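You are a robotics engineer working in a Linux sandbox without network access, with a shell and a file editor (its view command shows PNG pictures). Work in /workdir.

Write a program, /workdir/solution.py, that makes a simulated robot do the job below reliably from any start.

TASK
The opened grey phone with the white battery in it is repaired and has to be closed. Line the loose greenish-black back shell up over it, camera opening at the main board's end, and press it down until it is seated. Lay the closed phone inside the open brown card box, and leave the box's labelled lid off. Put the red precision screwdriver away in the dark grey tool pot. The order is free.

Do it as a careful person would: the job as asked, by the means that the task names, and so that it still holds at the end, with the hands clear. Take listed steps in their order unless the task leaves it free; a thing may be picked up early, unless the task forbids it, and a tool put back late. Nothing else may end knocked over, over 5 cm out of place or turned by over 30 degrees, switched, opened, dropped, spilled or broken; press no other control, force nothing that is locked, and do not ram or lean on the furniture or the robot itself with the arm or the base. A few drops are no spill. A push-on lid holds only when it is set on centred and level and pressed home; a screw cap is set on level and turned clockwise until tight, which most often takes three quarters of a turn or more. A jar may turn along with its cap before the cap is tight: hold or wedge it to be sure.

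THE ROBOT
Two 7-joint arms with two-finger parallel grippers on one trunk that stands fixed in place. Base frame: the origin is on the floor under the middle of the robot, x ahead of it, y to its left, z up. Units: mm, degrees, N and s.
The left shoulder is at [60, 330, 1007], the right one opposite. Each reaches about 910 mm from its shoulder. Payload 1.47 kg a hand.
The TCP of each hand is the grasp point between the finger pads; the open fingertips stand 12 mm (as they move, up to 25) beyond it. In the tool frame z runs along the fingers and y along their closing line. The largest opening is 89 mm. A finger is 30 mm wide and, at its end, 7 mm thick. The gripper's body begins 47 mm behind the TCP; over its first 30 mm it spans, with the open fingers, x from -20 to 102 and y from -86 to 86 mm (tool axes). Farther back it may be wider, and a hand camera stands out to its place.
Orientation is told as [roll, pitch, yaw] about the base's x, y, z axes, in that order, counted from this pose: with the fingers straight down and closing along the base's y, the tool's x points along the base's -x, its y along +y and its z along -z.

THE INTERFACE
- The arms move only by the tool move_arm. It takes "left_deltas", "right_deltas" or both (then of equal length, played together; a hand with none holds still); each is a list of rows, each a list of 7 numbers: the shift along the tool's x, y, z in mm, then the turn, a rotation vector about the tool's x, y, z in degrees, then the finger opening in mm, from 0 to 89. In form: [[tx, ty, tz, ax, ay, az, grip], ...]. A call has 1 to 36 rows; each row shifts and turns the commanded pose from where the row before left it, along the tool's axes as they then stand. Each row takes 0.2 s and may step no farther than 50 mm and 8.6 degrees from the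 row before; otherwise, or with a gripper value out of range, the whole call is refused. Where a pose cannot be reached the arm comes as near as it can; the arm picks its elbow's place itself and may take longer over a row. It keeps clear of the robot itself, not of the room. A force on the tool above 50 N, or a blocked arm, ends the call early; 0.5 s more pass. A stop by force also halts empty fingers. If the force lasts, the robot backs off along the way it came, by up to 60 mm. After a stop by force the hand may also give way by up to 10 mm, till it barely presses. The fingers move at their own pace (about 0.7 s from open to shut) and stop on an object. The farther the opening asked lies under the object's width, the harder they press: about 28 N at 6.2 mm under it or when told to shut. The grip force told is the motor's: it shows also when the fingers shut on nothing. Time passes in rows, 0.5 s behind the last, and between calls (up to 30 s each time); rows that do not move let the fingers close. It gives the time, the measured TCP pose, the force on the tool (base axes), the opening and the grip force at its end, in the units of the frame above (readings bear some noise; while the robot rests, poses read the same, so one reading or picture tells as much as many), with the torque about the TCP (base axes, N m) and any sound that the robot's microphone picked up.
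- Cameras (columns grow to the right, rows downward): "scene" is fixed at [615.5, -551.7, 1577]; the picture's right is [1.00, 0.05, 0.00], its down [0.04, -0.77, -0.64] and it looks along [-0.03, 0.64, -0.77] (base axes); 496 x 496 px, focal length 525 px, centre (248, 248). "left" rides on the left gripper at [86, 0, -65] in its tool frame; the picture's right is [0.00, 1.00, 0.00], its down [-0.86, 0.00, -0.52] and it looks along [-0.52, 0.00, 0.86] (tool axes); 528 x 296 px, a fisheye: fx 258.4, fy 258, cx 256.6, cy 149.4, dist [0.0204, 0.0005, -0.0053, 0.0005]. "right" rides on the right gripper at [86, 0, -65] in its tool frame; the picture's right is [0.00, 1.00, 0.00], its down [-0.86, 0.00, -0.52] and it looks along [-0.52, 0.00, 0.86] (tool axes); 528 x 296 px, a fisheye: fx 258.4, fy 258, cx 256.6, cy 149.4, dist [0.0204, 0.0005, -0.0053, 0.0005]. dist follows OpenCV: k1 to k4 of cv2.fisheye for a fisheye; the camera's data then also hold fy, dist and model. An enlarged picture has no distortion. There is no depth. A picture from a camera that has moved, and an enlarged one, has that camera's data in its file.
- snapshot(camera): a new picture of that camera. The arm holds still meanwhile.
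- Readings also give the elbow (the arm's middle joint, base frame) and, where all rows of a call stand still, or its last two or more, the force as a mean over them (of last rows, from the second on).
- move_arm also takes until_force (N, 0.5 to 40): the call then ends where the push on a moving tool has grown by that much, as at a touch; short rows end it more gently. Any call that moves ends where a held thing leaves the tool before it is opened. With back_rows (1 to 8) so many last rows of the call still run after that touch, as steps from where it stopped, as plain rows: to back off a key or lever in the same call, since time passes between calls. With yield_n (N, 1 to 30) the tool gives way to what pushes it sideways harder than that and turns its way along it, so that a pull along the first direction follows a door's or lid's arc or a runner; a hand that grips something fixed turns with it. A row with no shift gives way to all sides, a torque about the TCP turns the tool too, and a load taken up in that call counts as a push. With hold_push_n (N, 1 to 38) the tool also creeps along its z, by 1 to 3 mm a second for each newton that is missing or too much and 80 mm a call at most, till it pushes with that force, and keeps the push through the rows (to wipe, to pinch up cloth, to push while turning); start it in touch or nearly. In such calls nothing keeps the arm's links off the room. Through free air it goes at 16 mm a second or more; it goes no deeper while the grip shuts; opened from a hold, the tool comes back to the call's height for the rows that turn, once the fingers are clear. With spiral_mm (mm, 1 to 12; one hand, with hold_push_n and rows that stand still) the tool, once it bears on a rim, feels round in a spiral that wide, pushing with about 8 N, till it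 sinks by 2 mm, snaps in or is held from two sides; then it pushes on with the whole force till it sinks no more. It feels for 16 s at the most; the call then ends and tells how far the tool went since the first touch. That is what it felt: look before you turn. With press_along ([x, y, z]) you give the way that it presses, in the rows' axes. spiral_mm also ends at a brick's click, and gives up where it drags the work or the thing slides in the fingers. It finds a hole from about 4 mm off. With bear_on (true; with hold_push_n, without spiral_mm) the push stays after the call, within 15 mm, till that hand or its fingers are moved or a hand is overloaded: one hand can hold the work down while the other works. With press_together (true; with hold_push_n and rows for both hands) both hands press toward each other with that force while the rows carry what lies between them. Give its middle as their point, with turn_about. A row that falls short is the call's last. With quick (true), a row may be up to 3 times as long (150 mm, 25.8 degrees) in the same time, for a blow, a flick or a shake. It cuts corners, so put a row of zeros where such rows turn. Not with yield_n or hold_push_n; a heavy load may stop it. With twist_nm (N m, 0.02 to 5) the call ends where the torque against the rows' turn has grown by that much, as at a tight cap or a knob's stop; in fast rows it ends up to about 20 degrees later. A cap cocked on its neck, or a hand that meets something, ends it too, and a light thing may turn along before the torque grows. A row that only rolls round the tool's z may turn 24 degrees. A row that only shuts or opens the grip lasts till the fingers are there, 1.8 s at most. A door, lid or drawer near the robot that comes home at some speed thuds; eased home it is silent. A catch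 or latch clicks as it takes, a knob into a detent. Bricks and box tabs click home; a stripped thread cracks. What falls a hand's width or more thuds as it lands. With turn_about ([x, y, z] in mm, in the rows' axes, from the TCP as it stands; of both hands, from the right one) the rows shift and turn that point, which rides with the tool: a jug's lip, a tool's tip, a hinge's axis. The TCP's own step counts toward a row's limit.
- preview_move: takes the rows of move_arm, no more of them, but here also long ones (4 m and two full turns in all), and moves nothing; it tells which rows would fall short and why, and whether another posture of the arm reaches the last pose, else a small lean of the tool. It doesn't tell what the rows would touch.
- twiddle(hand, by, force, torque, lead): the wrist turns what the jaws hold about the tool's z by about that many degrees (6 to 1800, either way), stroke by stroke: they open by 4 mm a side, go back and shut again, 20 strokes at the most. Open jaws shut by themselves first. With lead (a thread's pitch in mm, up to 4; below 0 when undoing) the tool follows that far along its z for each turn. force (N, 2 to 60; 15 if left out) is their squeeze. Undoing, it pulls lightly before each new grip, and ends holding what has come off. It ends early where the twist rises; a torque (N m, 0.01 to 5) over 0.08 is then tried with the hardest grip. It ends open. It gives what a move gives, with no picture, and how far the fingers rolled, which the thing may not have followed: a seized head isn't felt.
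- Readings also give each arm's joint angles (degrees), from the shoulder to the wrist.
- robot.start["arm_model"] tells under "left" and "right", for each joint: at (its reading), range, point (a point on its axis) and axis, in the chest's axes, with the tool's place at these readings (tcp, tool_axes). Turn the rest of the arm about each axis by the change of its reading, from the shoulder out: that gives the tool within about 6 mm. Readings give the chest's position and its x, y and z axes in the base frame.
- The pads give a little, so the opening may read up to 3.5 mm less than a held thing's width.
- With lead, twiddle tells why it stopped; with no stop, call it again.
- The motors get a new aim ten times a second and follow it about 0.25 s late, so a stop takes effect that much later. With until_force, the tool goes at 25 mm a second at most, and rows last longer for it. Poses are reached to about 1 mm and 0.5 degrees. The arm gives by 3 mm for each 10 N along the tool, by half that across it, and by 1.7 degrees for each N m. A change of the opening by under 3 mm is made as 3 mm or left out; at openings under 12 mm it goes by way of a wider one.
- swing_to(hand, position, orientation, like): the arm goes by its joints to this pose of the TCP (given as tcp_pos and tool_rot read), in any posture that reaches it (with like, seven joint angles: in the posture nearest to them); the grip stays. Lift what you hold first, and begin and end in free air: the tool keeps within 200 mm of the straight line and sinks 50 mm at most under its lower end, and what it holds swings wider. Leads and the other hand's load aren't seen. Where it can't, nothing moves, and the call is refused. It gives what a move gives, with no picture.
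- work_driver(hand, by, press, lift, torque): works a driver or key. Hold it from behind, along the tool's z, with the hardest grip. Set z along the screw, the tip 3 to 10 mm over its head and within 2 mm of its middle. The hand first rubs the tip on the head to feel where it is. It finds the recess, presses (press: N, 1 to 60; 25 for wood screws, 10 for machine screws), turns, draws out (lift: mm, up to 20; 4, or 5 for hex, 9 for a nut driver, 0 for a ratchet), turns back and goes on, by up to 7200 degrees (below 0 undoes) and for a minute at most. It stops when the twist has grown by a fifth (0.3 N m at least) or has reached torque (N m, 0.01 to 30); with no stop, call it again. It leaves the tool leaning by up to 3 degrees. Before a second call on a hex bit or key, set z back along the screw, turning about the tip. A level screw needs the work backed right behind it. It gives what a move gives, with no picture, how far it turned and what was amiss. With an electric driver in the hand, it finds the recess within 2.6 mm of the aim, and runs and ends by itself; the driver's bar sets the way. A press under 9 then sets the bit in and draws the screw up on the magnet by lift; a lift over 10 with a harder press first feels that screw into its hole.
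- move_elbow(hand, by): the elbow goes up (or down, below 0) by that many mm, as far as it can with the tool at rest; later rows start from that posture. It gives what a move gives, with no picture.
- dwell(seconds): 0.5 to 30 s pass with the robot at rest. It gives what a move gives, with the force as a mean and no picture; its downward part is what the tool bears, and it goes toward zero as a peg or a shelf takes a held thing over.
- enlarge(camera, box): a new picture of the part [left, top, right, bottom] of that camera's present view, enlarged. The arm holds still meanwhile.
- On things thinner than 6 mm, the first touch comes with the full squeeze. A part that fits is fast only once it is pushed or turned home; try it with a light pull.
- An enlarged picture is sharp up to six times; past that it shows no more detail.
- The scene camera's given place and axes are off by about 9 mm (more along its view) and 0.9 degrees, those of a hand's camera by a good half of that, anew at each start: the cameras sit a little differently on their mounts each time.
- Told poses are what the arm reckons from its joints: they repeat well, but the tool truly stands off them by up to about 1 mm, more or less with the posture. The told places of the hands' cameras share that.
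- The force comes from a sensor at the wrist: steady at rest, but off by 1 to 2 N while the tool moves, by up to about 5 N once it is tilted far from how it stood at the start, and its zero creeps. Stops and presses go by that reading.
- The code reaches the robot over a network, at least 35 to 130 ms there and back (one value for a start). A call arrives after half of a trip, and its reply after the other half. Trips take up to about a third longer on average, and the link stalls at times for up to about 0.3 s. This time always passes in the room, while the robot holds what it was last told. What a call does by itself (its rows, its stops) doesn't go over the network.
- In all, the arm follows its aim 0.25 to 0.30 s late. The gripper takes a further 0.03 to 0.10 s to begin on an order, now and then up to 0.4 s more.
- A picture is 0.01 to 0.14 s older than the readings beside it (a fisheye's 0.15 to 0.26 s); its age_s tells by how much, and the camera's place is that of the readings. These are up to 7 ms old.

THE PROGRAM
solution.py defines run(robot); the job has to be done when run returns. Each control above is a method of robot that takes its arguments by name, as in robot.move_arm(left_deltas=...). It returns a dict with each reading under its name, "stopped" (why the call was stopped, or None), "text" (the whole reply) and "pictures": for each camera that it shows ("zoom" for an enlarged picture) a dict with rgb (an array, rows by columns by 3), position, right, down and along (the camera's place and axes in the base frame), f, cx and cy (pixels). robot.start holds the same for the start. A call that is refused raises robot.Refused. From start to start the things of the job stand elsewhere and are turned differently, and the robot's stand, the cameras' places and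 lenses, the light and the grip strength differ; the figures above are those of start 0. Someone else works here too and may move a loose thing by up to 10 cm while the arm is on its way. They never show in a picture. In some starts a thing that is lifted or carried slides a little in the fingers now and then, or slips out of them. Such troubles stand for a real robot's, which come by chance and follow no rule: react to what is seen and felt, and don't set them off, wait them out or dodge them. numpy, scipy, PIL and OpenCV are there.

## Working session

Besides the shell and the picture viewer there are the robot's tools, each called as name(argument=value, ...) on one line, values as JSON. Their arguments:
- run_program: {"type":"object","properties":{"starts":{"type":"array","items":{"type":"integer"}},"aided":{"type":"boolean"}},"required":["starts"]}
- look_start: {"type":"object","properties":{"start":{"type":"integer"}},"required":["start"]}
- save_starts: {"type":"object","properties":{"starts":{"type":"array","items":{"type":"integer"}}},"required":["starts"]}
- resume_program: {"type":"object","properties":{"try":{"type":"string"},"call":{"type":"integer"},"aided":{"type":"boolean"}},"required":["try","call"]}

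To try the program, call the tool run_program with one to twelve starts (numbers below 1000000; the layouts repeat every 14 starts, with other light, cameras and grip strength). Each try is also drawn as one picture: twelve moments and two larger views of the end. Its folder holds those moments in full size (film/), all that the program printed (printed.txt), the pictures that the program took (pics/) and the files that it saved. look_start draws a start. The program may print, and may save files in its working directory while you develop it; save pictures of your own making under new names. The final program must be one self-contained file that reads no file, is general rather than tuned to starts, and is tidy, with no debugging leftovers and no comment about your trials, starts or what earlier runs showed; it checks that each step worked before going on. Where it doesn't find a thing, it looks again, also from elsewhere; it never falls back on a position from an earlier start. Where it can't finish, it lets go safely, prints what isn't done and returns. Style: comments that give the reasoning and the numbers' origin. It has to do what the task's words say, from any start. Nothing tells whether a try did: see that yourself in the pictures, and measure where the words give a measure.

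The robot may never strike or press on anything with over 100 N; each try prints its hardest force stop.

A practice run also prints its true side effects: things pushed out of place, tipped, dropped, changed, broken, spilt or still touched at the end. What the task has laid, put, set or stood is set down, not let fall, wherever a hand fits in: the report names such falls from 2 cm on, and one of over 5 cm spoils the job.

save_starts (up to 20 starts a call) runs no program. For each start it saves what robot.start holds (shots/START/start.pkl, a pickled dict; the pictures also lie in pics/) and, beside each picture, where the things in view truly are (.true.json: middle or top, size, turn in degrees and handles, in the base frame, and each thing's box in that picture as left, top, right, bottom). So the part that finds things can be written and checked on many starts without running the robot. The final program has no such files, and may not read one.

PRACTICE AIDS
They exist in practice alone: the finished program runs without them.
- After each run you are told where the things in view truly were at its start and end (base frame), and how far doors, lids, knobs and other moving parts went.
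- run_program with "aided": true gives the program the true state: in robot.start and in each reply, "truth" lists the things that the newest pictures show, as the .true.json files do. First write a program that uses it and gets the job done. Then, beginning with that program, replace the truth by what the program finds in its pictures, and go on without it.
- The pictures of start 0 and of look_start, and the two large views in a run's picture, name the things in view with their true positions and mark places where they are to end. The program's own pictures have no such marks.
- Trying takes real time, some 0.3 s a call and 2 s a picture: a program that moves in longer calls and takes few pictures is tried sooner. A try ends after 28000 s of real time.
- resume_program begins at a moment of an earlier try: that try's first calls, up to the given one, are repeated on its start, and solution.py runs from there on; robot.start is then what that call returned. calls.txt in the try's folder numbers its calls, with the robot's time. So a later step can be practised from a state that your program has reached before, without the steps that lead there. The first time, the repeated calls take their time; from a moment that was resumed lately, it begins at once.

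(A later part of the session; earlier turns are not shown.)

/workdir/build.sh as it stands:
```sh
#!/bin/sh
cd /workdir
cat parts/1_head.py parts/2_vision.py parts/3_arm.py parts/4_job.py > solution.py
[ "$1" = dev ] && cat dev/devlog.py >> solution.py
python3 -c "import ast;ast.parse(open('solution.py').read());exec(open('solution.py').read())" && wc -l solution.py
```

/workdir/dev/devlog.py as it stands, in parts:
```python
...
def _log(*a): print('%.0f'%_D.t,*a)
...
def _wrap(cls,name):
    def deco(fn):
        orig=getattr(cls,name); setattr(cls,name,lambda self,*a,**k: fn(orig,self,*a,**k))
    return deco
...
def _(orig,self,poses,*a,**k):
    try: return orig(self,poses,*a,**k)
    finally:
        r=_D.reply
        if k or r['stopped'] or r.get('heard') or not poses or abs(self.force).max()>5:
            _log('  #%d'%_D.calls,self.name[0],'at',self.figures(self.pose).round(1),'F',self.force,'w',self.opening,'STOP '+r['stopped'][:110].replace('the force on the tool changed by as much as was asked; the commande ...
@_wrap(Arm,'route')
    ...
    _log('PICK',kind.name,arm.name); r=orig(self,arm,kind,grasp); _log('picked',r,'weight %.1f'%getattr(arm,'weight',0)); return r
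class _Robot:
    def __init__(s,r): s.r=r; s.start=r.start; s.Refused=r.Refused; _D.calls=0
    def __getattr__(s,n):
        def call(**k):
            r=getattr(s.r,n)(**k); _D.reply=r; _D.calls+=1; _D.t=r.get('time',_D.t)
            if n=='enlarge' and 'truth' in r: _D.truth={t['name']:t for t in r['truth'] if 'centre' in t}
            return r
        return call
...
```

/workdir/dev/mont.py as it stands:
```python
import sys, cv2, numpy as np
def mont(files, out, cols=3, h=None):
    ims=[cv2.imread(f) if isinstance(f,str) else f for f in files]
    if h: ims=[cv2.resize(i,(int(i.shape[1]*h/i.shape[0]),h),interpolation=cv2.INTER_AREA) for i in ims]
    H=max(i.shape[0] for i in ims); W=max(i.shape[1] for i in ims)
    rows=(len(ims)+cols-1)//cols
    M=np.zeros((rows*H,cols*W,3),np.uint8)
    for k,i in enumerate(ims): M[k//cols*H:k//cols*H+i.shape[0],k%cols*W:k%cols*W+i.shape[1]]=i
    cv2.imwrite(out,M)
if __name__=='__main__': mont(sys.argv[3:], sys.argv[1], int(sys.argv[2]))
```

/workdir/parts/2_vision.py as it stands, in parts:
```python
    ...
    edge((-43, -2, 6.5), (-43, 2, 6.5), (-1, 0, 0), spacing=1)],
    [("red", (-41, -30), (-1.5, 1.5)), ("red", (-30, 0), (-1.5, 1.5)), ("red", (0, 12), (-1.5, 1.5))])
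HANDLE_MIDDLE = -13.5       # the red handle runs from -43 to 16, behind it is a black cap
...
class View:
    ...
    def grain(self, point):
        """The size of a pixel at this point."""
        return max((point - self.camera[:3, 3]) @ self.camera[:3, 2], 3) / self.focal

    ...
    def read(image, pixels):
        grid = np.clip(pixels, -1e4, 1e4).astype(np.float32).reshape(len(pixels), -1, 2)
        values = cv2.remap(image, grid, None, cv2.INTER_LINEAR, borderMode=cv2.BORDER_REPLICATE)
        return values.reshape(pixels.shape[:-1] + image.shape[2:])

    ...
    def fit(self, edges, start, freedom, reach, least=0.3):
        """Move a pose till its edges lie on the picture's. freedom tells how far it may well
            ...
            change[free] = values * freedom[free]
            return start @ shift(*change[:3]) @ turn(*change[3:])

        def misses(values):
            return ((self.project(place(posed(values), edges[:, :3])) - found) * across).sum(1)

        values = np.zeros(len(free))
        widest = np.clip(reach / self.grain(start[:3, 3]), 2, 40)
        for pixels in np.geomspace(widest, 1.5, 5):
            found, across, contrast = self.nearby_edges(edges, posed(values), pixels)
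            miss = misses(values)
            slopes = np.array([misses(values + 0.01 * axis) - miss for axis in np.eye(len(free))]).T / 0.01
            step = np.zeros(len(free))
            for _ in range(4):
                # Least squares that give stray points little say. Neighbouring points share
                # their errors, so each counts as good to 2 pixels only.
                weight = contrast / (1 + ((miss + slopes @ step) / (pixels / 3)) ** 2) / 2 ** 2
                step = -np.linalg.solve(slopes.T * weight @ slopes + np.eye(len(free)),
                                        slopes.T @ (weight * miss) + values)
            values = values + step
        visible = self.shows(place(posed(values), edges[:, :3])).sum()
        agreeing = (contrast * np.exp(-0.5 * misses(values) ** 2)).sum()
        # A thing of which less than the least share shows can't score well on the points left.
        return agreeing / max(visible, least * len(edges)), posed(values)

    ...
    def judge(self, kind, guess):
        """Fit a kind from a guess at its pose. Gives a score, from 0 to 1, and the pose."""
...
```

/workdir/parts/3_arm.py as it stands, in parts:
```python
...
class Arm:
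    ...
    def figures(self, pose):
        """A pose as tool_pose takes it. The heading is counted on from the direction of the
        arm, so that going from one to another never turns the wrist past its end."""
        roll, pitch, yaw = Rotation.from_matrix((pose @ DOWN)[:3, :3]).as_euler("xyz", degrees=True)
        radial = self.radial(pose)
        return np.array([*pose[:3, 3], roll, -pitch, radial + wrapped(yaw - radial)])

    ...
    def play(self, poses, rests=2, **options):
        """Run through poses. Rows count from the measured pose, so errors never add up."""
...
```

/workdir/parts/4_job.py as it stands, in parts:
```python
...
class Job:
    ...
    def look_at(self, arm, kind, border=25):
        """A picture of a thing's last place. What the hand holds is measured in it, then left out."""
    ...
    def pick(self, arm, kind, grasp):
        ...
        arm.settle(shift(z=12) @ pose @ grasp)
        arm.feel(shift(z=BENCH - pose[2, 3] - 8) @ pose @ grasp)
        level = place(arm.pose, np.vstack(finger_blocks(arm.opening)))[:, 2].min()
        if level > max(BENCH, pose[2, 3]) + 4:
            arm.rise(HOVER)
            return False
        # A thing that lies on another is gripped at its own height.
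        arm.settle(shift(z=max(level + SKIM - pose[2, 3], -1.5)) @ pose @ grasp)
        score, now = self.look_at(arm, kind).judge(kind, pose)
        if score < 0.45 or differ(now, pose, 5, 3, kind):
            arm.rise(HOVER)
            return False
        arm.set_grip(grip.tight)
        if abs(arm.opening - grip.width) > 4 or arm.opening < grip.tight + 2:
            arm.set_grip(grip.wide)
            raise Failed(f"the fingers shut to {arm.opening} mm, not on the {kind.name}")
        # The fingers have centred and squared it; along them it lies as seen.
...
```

View /workdir/viz/a.png

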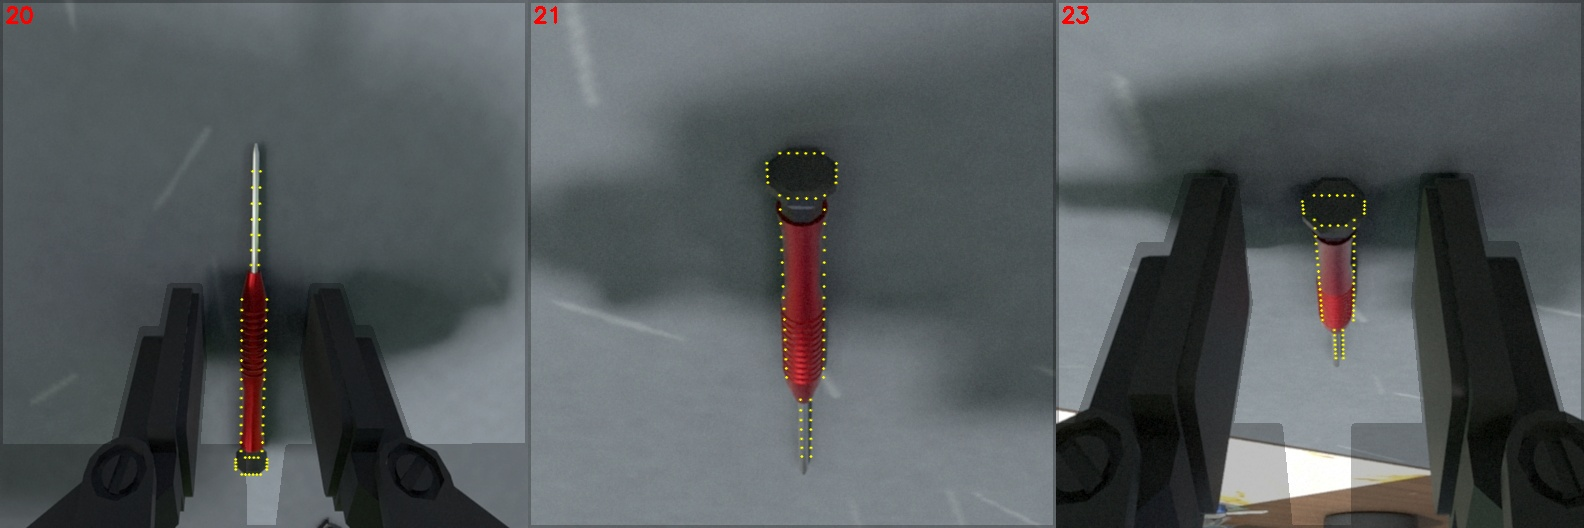

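```bash
cd /workdir && python3 - <<'E'
p='parts/2_vision.py'; s=open(p).read()
s=s.replace('''    [("red", (-41, -30), (-1.5, 1.5)), ("red", (-30, 0), (-1.5, 1.5)), ("red", (0, 12), (-1.5, 1.5))])''','''    [("red", (-38, -14), (-1.5, 1.5)), ("red", (-14, 10), (-1.5, 1.5))])''')
s=s.replace('''        agreeing = (contrast * np.exp(-0.5 * misses(values) ** 2)).sum()''','''        tolerance = np.hypot(1, 0.35 / self.grain(start[:3, 3]))    # a pixel, and the figures' own error
        agreeing = (contrast * np.exp(-0.5 * (misses(values) / tolerance) ** 2)).sum()''')
s=s.replace("for pixels in np.geomspace(widest, 1.5, 5):","for pixels in np.geomspace(widest, 2, 5):")
open(p,'w').write(s)
p='parts/4_job.py'; s=open(p).read()
s=s.replace("score, now = self.look_at(arm, kind).judge(kind, pose)","score, now = self.look_at(arm, kind).fit(kind.edges, pose, (3, 3, 2, 0, 0, 2), 3)")
open(p,'w').write(s)
p='dev/devlog.py'; s=open(p).read()
s=s.replace("'STOP '+r['stopped'][:110].replace('the force on the tool changed by as much as was asked; the commanded pose now lies on the row','touch') if r['stopped'] else ''","('touch' if 'as much as was asked' in r['stopped'] else 'STOP '+r['stopped'][:130]) if r['stopped'] else ''")
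s=s.replace("class _Robot:",'''@_wrap(Arm,'settle')
def _(orig,self,goal):
    errs=[]; play=self.play
    def p(*a,**k):
        r=play(*a,**k); errs.append(' '.join('%.1f'%v for v in self.figures(self.pose)-self.figures(goal))); return r
    self.play=p
    try: orig(self,goal)
    finally: del self.play; _log('  settle',' | '.join(errs))
class _Robot:''')
s=s.replace("abs(self.force).max()>5:","(abs(self.force).max()>5 and self.grip>0 or self.force[2]>24):").replace("or not poses or","or (not poses and self.grip<80 and self.grip!=30) or")
open(p,'w').write(s)
E
./build.sh dev
```

```text
1129 solution.py
```

run_program(starts=[0,8], aided=true)

```text
start 0: the program ran to its end; ended at 231 s after 134 calls; force stops 0; side effects: none; picture: runs/011_start0/film.png
truly, at the start (base frame, mm): opened grey phone middle [765.0, -129.0, 753.0], turned -90.0 degrees; brown card job box top [511.0, 153.0, 752.0], turned 84.0 degrees; red precision screwdriver middle [594.0, -171.0, 754.0], turned 0.0 degrees; grey tool pot middle [874.0, 151.0, 790.0], turned 39.0 degrees; brown card job box middle [511.0, 153.0, 767.0], turned 84.0 degrees; blue bottle cap middle [788.0, 279.0, 1061.0], turned -50.0 degrees
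truly, at the end (base frame, mm): opened grey phone middle [513.0, 155.0, 757.0], turned -6.0 degrees; brown card job box top [512.0, 152.0, 752.0], turned 84.0 degrees; red precision screwdriver middle [872.0, 145.0, 796.0], turned -40.0 degrees; grey tool pot middle [875.0, 151.0, 790.0], turned 39.0 degrees; brown card job box lid middle [580.0, 400.0, 758.0], turned -90.0 degrees; blue bottle cap middle [788.0, 279.0, 1061.0], turned -50.0 degrees; black main board middle [518.0, 205.0, 759.0], turned -6.0 degrees
truly, parts that move: black phone power key slides from 0 (shut) to 1 (open) mm: -0 at the start, -0 to -0 on the way, -0 at the end; clear swing hood turns from 0 (shut) to 72 (open) degrees: -0 at the start, -0 to -0 on the way, -0 at the end
Done: close the phone. Done: lay the phone in the box. Done: put the screwdriver in the pot. | 24 pics 320 s real

start 8: the program ran to its end; ended at 245 s after 140 calls; force stops 0; side effects: none; picture: runs/011_start8/film.png
truly, at the start (base frame, mm): opened grey phone middle [765.0, -79.0, 753.0], turned -90.0 degrees; brown card job box top [548.0, 266.0, 752.0], turned 1.0 degrees; red precision screwdriver middle [594.0, -121.0, 754.0], turned 0.0 degrees; grey tool pot middle [905.0, 324.0, 790.0], turned -13.0 degrees; black back shell middle [640.0, -220.0, 754.0], turned -90.0 degrees; loudspeaker module middle [701.0, -99.0, 755.0], turned -90.0 degrees; brown card job box middle [548.0, 266.0, 767.0], turned 1.0 degrees
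truly, at the end (base frame, mm): opened grey phone middle [549.0, 266.0, 757.0], turned -88.0 degrees; brown card job box top [547.0, 266.0, 752.0], turned 1.0 degrees; red precision screwdriver middle [910.0, 318.0, 796.0], turned -10.0 degrees; grey tool pot middle [907.0, 318.0, 790.0], turned -12.0 degrees; brown card job box lid middle [580.0, 450.0, 758.0], turned -90.0 degrees; blue bottle cap middle [788.0, 329.0, 1061.0], turned -50.0 degrees; loudspeaker module middle [485.0, 244.0, 758.0], turned -88.0 degrees; white phone battery middle [535.0, 265.0, 759.0], turned -88.0 degrees; black back shell middle [549.0, 266.0, 759.0], turned -88.0 degrees; brown card job box middle [547.0, 266.0, 767.0], turned 1.0 degrees; black main board middle [599.0, 267.0, 759.0], turned -88.0 degrees; large water bottle middle [788.0, 329.0, 907.0], turned -50.0 degrees
truly, parts that move: black phone power key slides from 0 (shut) to 1 (open) mm: -0 at the start, -0 to -0 on the way, -0 at the end; clear swing hood turns from 0 (shut) to 72 (open) degrees: -0 at the start, -0 to -0 on the way, -0 at the end; watch bracelet end turns from 0 (shut) to 100 (open) degrees: -0 at the start, -0 to -0 on the way, -0 at the end
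Done: close the phone. Done: lay the phone in the box. Done: put the screwdriver in the pot. | 24 pics 333 s real
```

```bash
cd /workdir; grep settle runs/011_start*/log.txt | cut -d: -f2 | cut -c1-200; sed -n '/PICK screwdriver left/,$p' runs/011_start8/log.txt | cut -c1-170; python3 dev/mont.py viz/a.png 4 runs/011_start0/v{21,22,23,24}.jpg runs/011_start8/v{21,22,23,24}.jpg; python3 -c "
import cv2;i=cv2.imread('viz/a.png');cv2.imwrite('viz/a.png',cv2.resize(i,None,fx=.75,fy=.75,interpolation=cv2.INTER_AREA))"
```

```text
42   settle -0.6 -0.2 -0.1 -0.2 -0.1 0.1 | 1.0 -0.2 0.4 0.4 0.0 -0.2 | -0.1 0.0 0.2 -0.2 0.0 0.1
51   settle -0.6 0.2 0.2 -0.1 0.5 0.1 | 0.6 -0.6 -0.4 0.5 -0.1 -0.2 | -0.7 0.7 0.5 -0.1 -0.1 0.1 | 0.6 -0.4 -0.5 -0.1 -0.1 0.1 | -0.6 -0.5 0.3 -0.1 -0.1 0.1
65   settle -0.4 -0.8 -0.6 0.0 0.3 -0.2 | 0.4 0.3 -0.6 -0.1 -0.2 0.4 | 0.5 0.3 0.4 -0.1 -0.2 -0.1 | -0.6 0.1 0.6 0.0 0.3 -0.2 | 0.2 -0.4 -0.3 0.0 -0.2 0.4
105   settle -0.2 -0.3 0.2 0.4 -0.0 -0.4 | 0.9 0.0 0.4 -0.2 -0.0 -0.1 | -0.4 -0.1 -0.5 -0.2 -0.0 0.5 | -0.3 -0.1 -0.5 0.4 -0.0 -0.4 | 0.8 -0.2 0.7 -0.2 -0.0 -0.1
114   settle -0.6 0.2 0.1 -0.1 -0.0 -0.1 | 0.5 0.4 0.0 -0.1 -0.0 -0.1 | -0.2 -0.5 0.1 0.4 -0.0 0.1 | -0.3 -0.4 -0.8 -0.2 -0.0 -0.1 | 0.9 0.3 0.4 -0.2 -0.0 -0.1
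130   settle -0.9 0.3 0.4 -0.4 -0.1 -0.1 | 0.3 -0.5 0.2 0.2 0.1 0.1 | -0.1 0.3 -0.3 0.3 0.1 0.1 | -0.5 -0.3 0.1 -0.3 -0.1 -0.2 | 0.9 -0.2 0.7 -0.3 -0.2 0.3
150   settle -0.4 -0.0 -0.0 0.2 -0.1 0.1 | 0.3 0.1 -0.3 -0.3 -0.1 0.2 | 0.5 0.1 -0.2 0.2 -0.1 0.1 | -0.7 -0.2 -0.3 0.2 0.4 -0.4 | 0.3 0.1 0.8 -0.3 -0.1 0.2
158   settle -0.2 -0.1 -0.2 0.3 -0.1 0.1 | -0.4 -0.1 -0.1 -0.3 -0.1 0.2 | 0.6 0.1 -0.3 0.2 0.4 -0.4 | -0.3 -0.2 -0.4 0.2 -0.1 0.1 | -0.5 0.1 0.9 -0.3 -0.1 0.2
187   settle 0.3 -0.1 -0.1 0.1 0.1 -0.1
195   settle -0.1 -0.7 -0.4 -0.4 -0.3 0.2 | 0.4 0.6 0.2 0.1 0.1 -0.2 | -0.6 0.6 0.2 0.1 0.1 -0.2 | 0.4 -0.7 -0.5 0.1 0.1 0.3 | -0.5 0.3 -0.1 -0.3 -0.2 -0.3
46   settle 0.5 0.2 0.5 0.1 -0.2 0.0 | -0.4 -0.0 -0.3 -0.2 0.4 0.2 | -0.2 -0.1 -0.1 0.1 -0.2 0.0 | 0.6 0.4 -0.1 0.1 -0.3 0.0 | -0.4 -0.4 -0.2 -0.2 0.4 -0.3
55   settle 0.2 -0.2 -0.7 0.1 -0.3 0.0 | 0.1 -0.4 0.4 0.1 -0.3 -0.5 | 0.4 0.2 -0.3 -0.1 0.4 0.2 | -0.4 -0.0 0.1 -0.4 -0.0 0.3 | 0.6 0.4 0.1 0.1 -0.3 0.0
69   settle -0.0 -0.1 -0.0 -0.1 0.2 0.2 | 0.9 0.5 -0.5 0.1 -0.5 -0.4 | -0.4 0.1 0.4 -0.1 0.2 -0.3 | -0.4 0.1 0.3 -0.1 0.2 0.2 | 0.4 0.3 -0.9 -0.1 0.2 0.2
111   settle -0.2 -0.8 -0.2 0.1 -0.0 0.2 | 0.1 0.8 -0.1 0.1 -0.0 -0.3 | 0.7 -0.1 -0.4 -0.5 0.3 0.5 | -0.5 -0.4 0.9 0.2 -0.0 -0.3 | 0.2 -0.1 0.0 0.2 -0.1 -0.3
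120   settle -0.1 -0.7 -0.1 0.0 -0.0 -0.0 | 0.4 0.9 -0.3 0.0 -0.0 -0.0 | 0.1 -0.6 -0.1 0.0 -0.0 -0.0 | -0.4 0.3 -0.4 0.0 -0.0 -0.0 | 0.1 -0.7 0.7 0.0 -0.0 -0.0
138   settle -0.5 0.3 0.2 -0.1 0.2 -0.0 | 0.5 0.6 -0.5 -0.1 0.2 -0.0 | -0.4 0.5 -0.1 -0.3 -0.3 0.1 | 0.4 -1.0 0.9 -0.1 -0.0 -0.0 | -0.5 0.7 -0.5 0.2 0.4 0.4
159   settle -0.0 0.3 0.3 0.3 0.1 -0.2 | 0.3 0.1 -0.6 -0.4 -0.1 0.5 | -0.5 -0.3 -0.3 0.3 0.1 -0.2 | 0.5 0.4 -0.1 0.0 -0.3 -0.1 | 0.4 -0.1 0.7 -0.2 0.3 0.4
168   settle 0.2 -0.0 -0.2 0.4 0.1 -0.2 | -0.0 -0.0 -0.1 -0.3 -0.2 -0.0 | 0.1 -0.1 -0.2 -0.1 0.3 0.4 | 0.1 -0.0 -0.2 0.4 0.1 -0.2 | -0.4 -0.0 0.9 -0.3 -0.2 -0.0
201   settle -0.6 -0.2 -0.3 -0.3 -0.0 -0.2 | 0.2 0.4 0.0 0.2 0.1 -0.0 | -0.7 -0.3 -0.1 0.2 0.1 -0.0 | 0.2 0.0 -0.2 -0.2 -0.5 0.3 | 0.2 -0.1 -0.1 0.2 0.1 -0.0
208   settle 0.2 -0.2 -0.3 0.1 0.1 -0.1 | -0.6 -0.5 -0.0 -0.5 -0.0 0.3 | -0.1 0.1 0.1 0.1 0.1 -0.1 | -0.1 0.1 0.1 0.0 0.1 -0.1
180 PICK screwdriver left
180  #109 travel r [ 420. -440. 1110.   -0.   15.    0.] n 12 m 15 top 1110
185  #110 travel l [ 561. -119.  823.   -0.  -20. -140.] n 22 m 15 top 1097
191  v17 judge screwdriver 0.75 c0.85 (593.4 -92.3 749.8 y39.8)  T[596, -90, 754] y-54.0 t88 z[745.0, 762.0]
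191  v18 find screwdriver 0.80 c0.76 (593.4 -92.7 749.6 y39.5)  T[596, -90, 754] y-54.0 t88 z[745.0, 762.0]
201   settle -0.6 -0.2 -0.3 -0.3 -0.0 -0.2 | 0.2 0.4 0.0 0.2 0.1 -0.0 | -0.7 -0.3 -0.1 0.2 0.1 -0.0 | 0.2 0.0 -0.2 -0.2 -0.5 0.3 | 0.2 -0.1 -0.1 0.2 0.1 -0.0
203   #120 l at [ 559.5 -120.9  778.5   -0.   -19.9 -140.6] F [-0.2  0.6  1. ] w 30.0 touch 
208   settle 0.2 -0.2 -0.3 0.1 0.1 -0.1 | -0.6 -0.5 -0.0 -0.5 -0.0 0.3 | -0.1 0.1 0.1 0.1 0.1 -0.1 | -0.1 0.1 0.1 0.0 0.1 -0.1
208  v19 fit screwdriver 0.78 (593.9 -91.8 749.6 y39.8)  T[596, -90, 754] y-54.0 t88 z[745.0, 762.0]
210   #126 l at [ 559.4 -120.6  779.9    0.1  -20.1 -140.5] F [ 0.   0.2 -0.1] w 9.9  
212 picked True weight 0.0
212  #128 travel l [835. 223. 941.  32.  69.  10.] n 34 m 15 top 941
220  v22 judge pot 0.96 c0.97 (905.0 323.8 751.8 y0.0)  T[905, 324, 790] y-13.0 t0 z[750.0, 830.0]
220  #131 travel l [904. 290. 941.  39.  61.   0.] n 4 m 1 top 941
224  v23 judge pot 0.28 c1.00 (906.3 322.7 751.9 y0.0)  T[905, 324, 790] y-13.0 t0 z[750.0, 830.0]
234   #135 l at [902.8 288.9 853.3  39.7  61.2  -0.2] F [-0.2  0.   0. ] w 9.9 touch 
236   #136 l at [902.9 289.1 853.8  39.2  60.8   0.2] F [0.  0.4 0.5] w 16.0  
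238  #137 travel l [838. 228. 941.  39.  61.   0.] n 3 m -0 top 941
Done: put the screwdriver in the pot.
240  #139 travel l [ 420.  440. 1110.   -0.   15.   -0.] n 17 m 13 top 1110
```

View /workdir/viz/a.png

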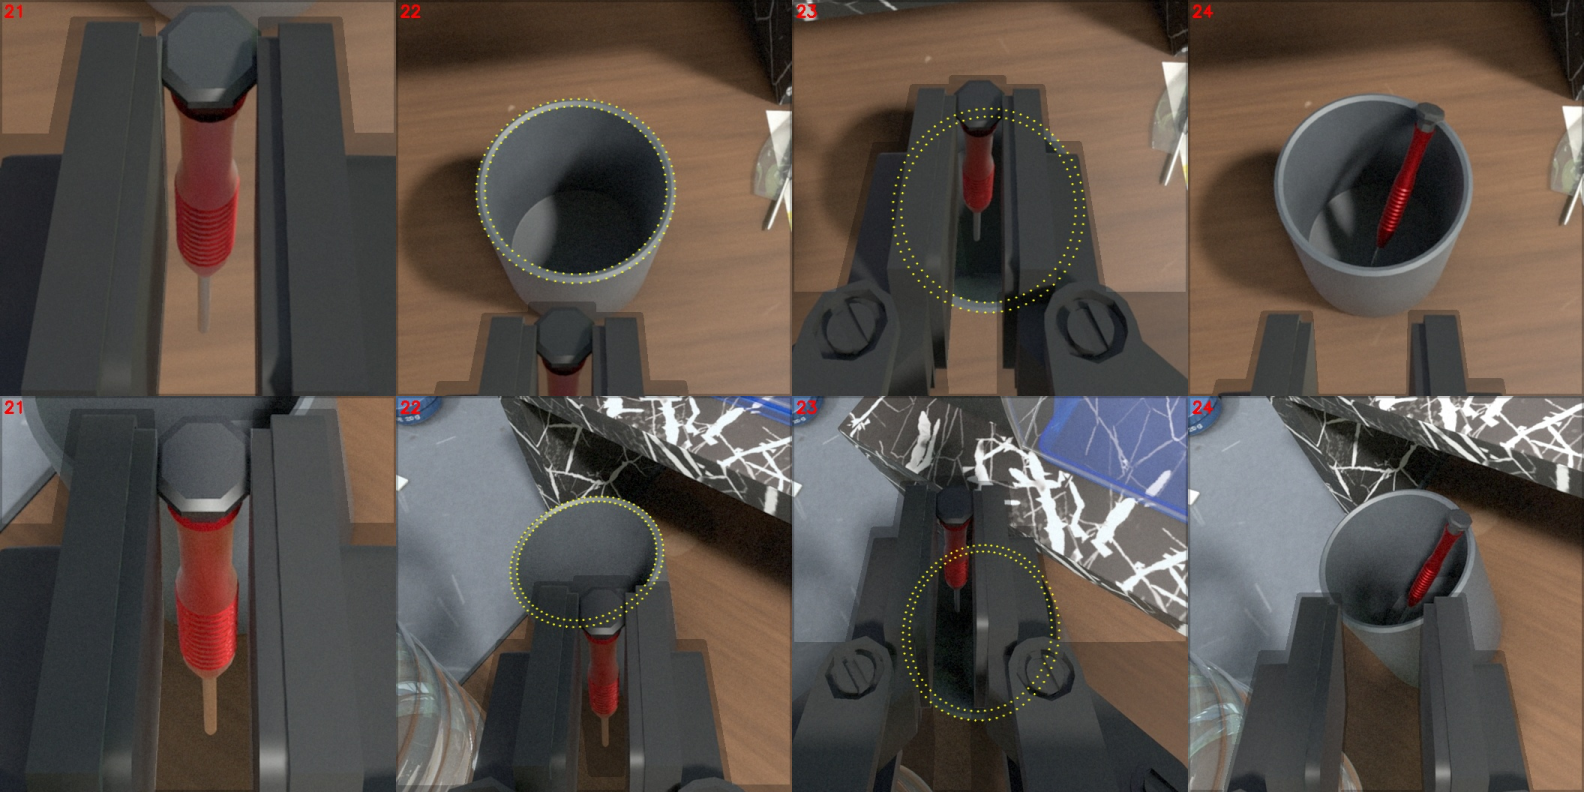

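```bash
cd /workdir && cat build.sh && wc -l parts/* dev/*.py && cat parts/1_head.py
```

```text
#!/bin/sh
cd /workdir
cat parts/1_head.py parts/2_vision.py parts/3_arm.py parts/4_job.py > solution.py
[ "$1" = dev ] && cat dev/devlog.py >> solution.py
python3 -c "import ast;ast.parse(open('solution.py').read());exec(open('solution.py').read())" && wc -l solution.py
   89 parts/1_head.py
  326 parts/2_vision.py
  229 parts/3_arm.py
  383 parts/4_job.py
   72 dev/base.py
    7 dev/bot.py
  102 dev/devlog.py
   25 dev/e1.py
   36 dev/e2.py
   40 dev/e3.py
   17 dev/e4.py
   24 dev/e5.py
   17 dev/e6.py
   50 dev/e7.py
   26 dev/e8.py
   57 dev/fing.py
   17 dev/meas.py
   10 dev/mont.py
   17 dev/shelf.py
   25 dev/tp.py
   11 dev/tp2.py
   44 dev/tv.py
 1624 total
"""Close the repaired phone, lay it in its box and put the red screwdriver in the pot.

All is in mm, degrees and N, in the robot's base frame. A pose is a 4 x 4 matrix. A
thing's own frame has its origin under its middle, x towards its head (the main board,
the camera opening, the blade) and z up.
"""
import itertools
import operator

import cv2
import numpy as np
from scipy.spatial.transform import Rotation

BENCH = 750.0       # height of the bench top; every grasp feels for it again
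first = operator.itemgetter(0)


class Failed(Exception):
    """A step did not work; the text tells what was seen or felt."""


# ---------------------------------------------------------------- poses

def shift(x=0.0, y=0.0, z=0.0):
    pose = np.eye(4)
    pose[:3, 3] = x, y, z
    return pose


def turn(roll=0.0, pitch=0.0, yaw=0.0):
    pose = np.eye(4)
    pose[:3, :3] = Rotation.from_euler("xyz", [roll, pitch, yaw], degrees=True).as_matrix()
    return pose


def standing(x, y, yaw=0.0, z=BENCH):
    return shift(x, y, z) @ turn(yaw=yaw)


def inverse(pose):
    return np.linalg.inv(pose)


def place(poses, points):
    """Points given in a pose's frame, in the base frame; for one pose or a stack of them."""
    return np.asarray(points, float) @ np.swapaxes(poses[..., :3, :3], -1, -2) + poses[..., None, :3, 3]


def yaw_of(pose):
    return np.degrees(np.arctan2(pose[1, 0], pose[0, 0]))


def slope_of(pose):
    """How far the pose's z leans from the vertical."""
    return np.degrees(np.arccos(np.clip(pose[2, 2], -1, 1)))


def apart(one, other):
    """The distance and the angle between two poses."""
    angle = Rotation.from_matrix(one[:3, :3].T @ other[:3, :3]).magnitude()
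    return np.linalg.norm(one[:3, 3] - other[:3, 3]), np.degrees(angle)


def wrapped(angle):
    return (angle + 180) % 360 - 180


def unit(vectors):
    return vectors / np.maximum(np.linalg.norm(vectors, axis=-1, keepdims=True), 1e-9)


def corners(*axes):
    """Every combination of the values given for each axis."""
    return np.array(list(itertools.product(*axes)), float)


def wire_frame(block, spacing):
    """Points along the edges of the block that these corners span."""
    low, high = block.min(0), block.max(0)
    grid = corners(*(np.linspace(a, b, 2 + int((b - a) / spacing)) for a, b in zip(low, high)))
    return grid[((grid == low) | (grid == high)).sum(1) >= 2]


def fingertip(opening):
    """How far the fingertips stand beyond the TCP. The fingers ride on links 55 mm long,
    which gives the told 12 mm when open and 25 mm when shut."""
    return np.sqrt(55 ** 2 - (opening / 2 - 9) ** 2) - 30
```

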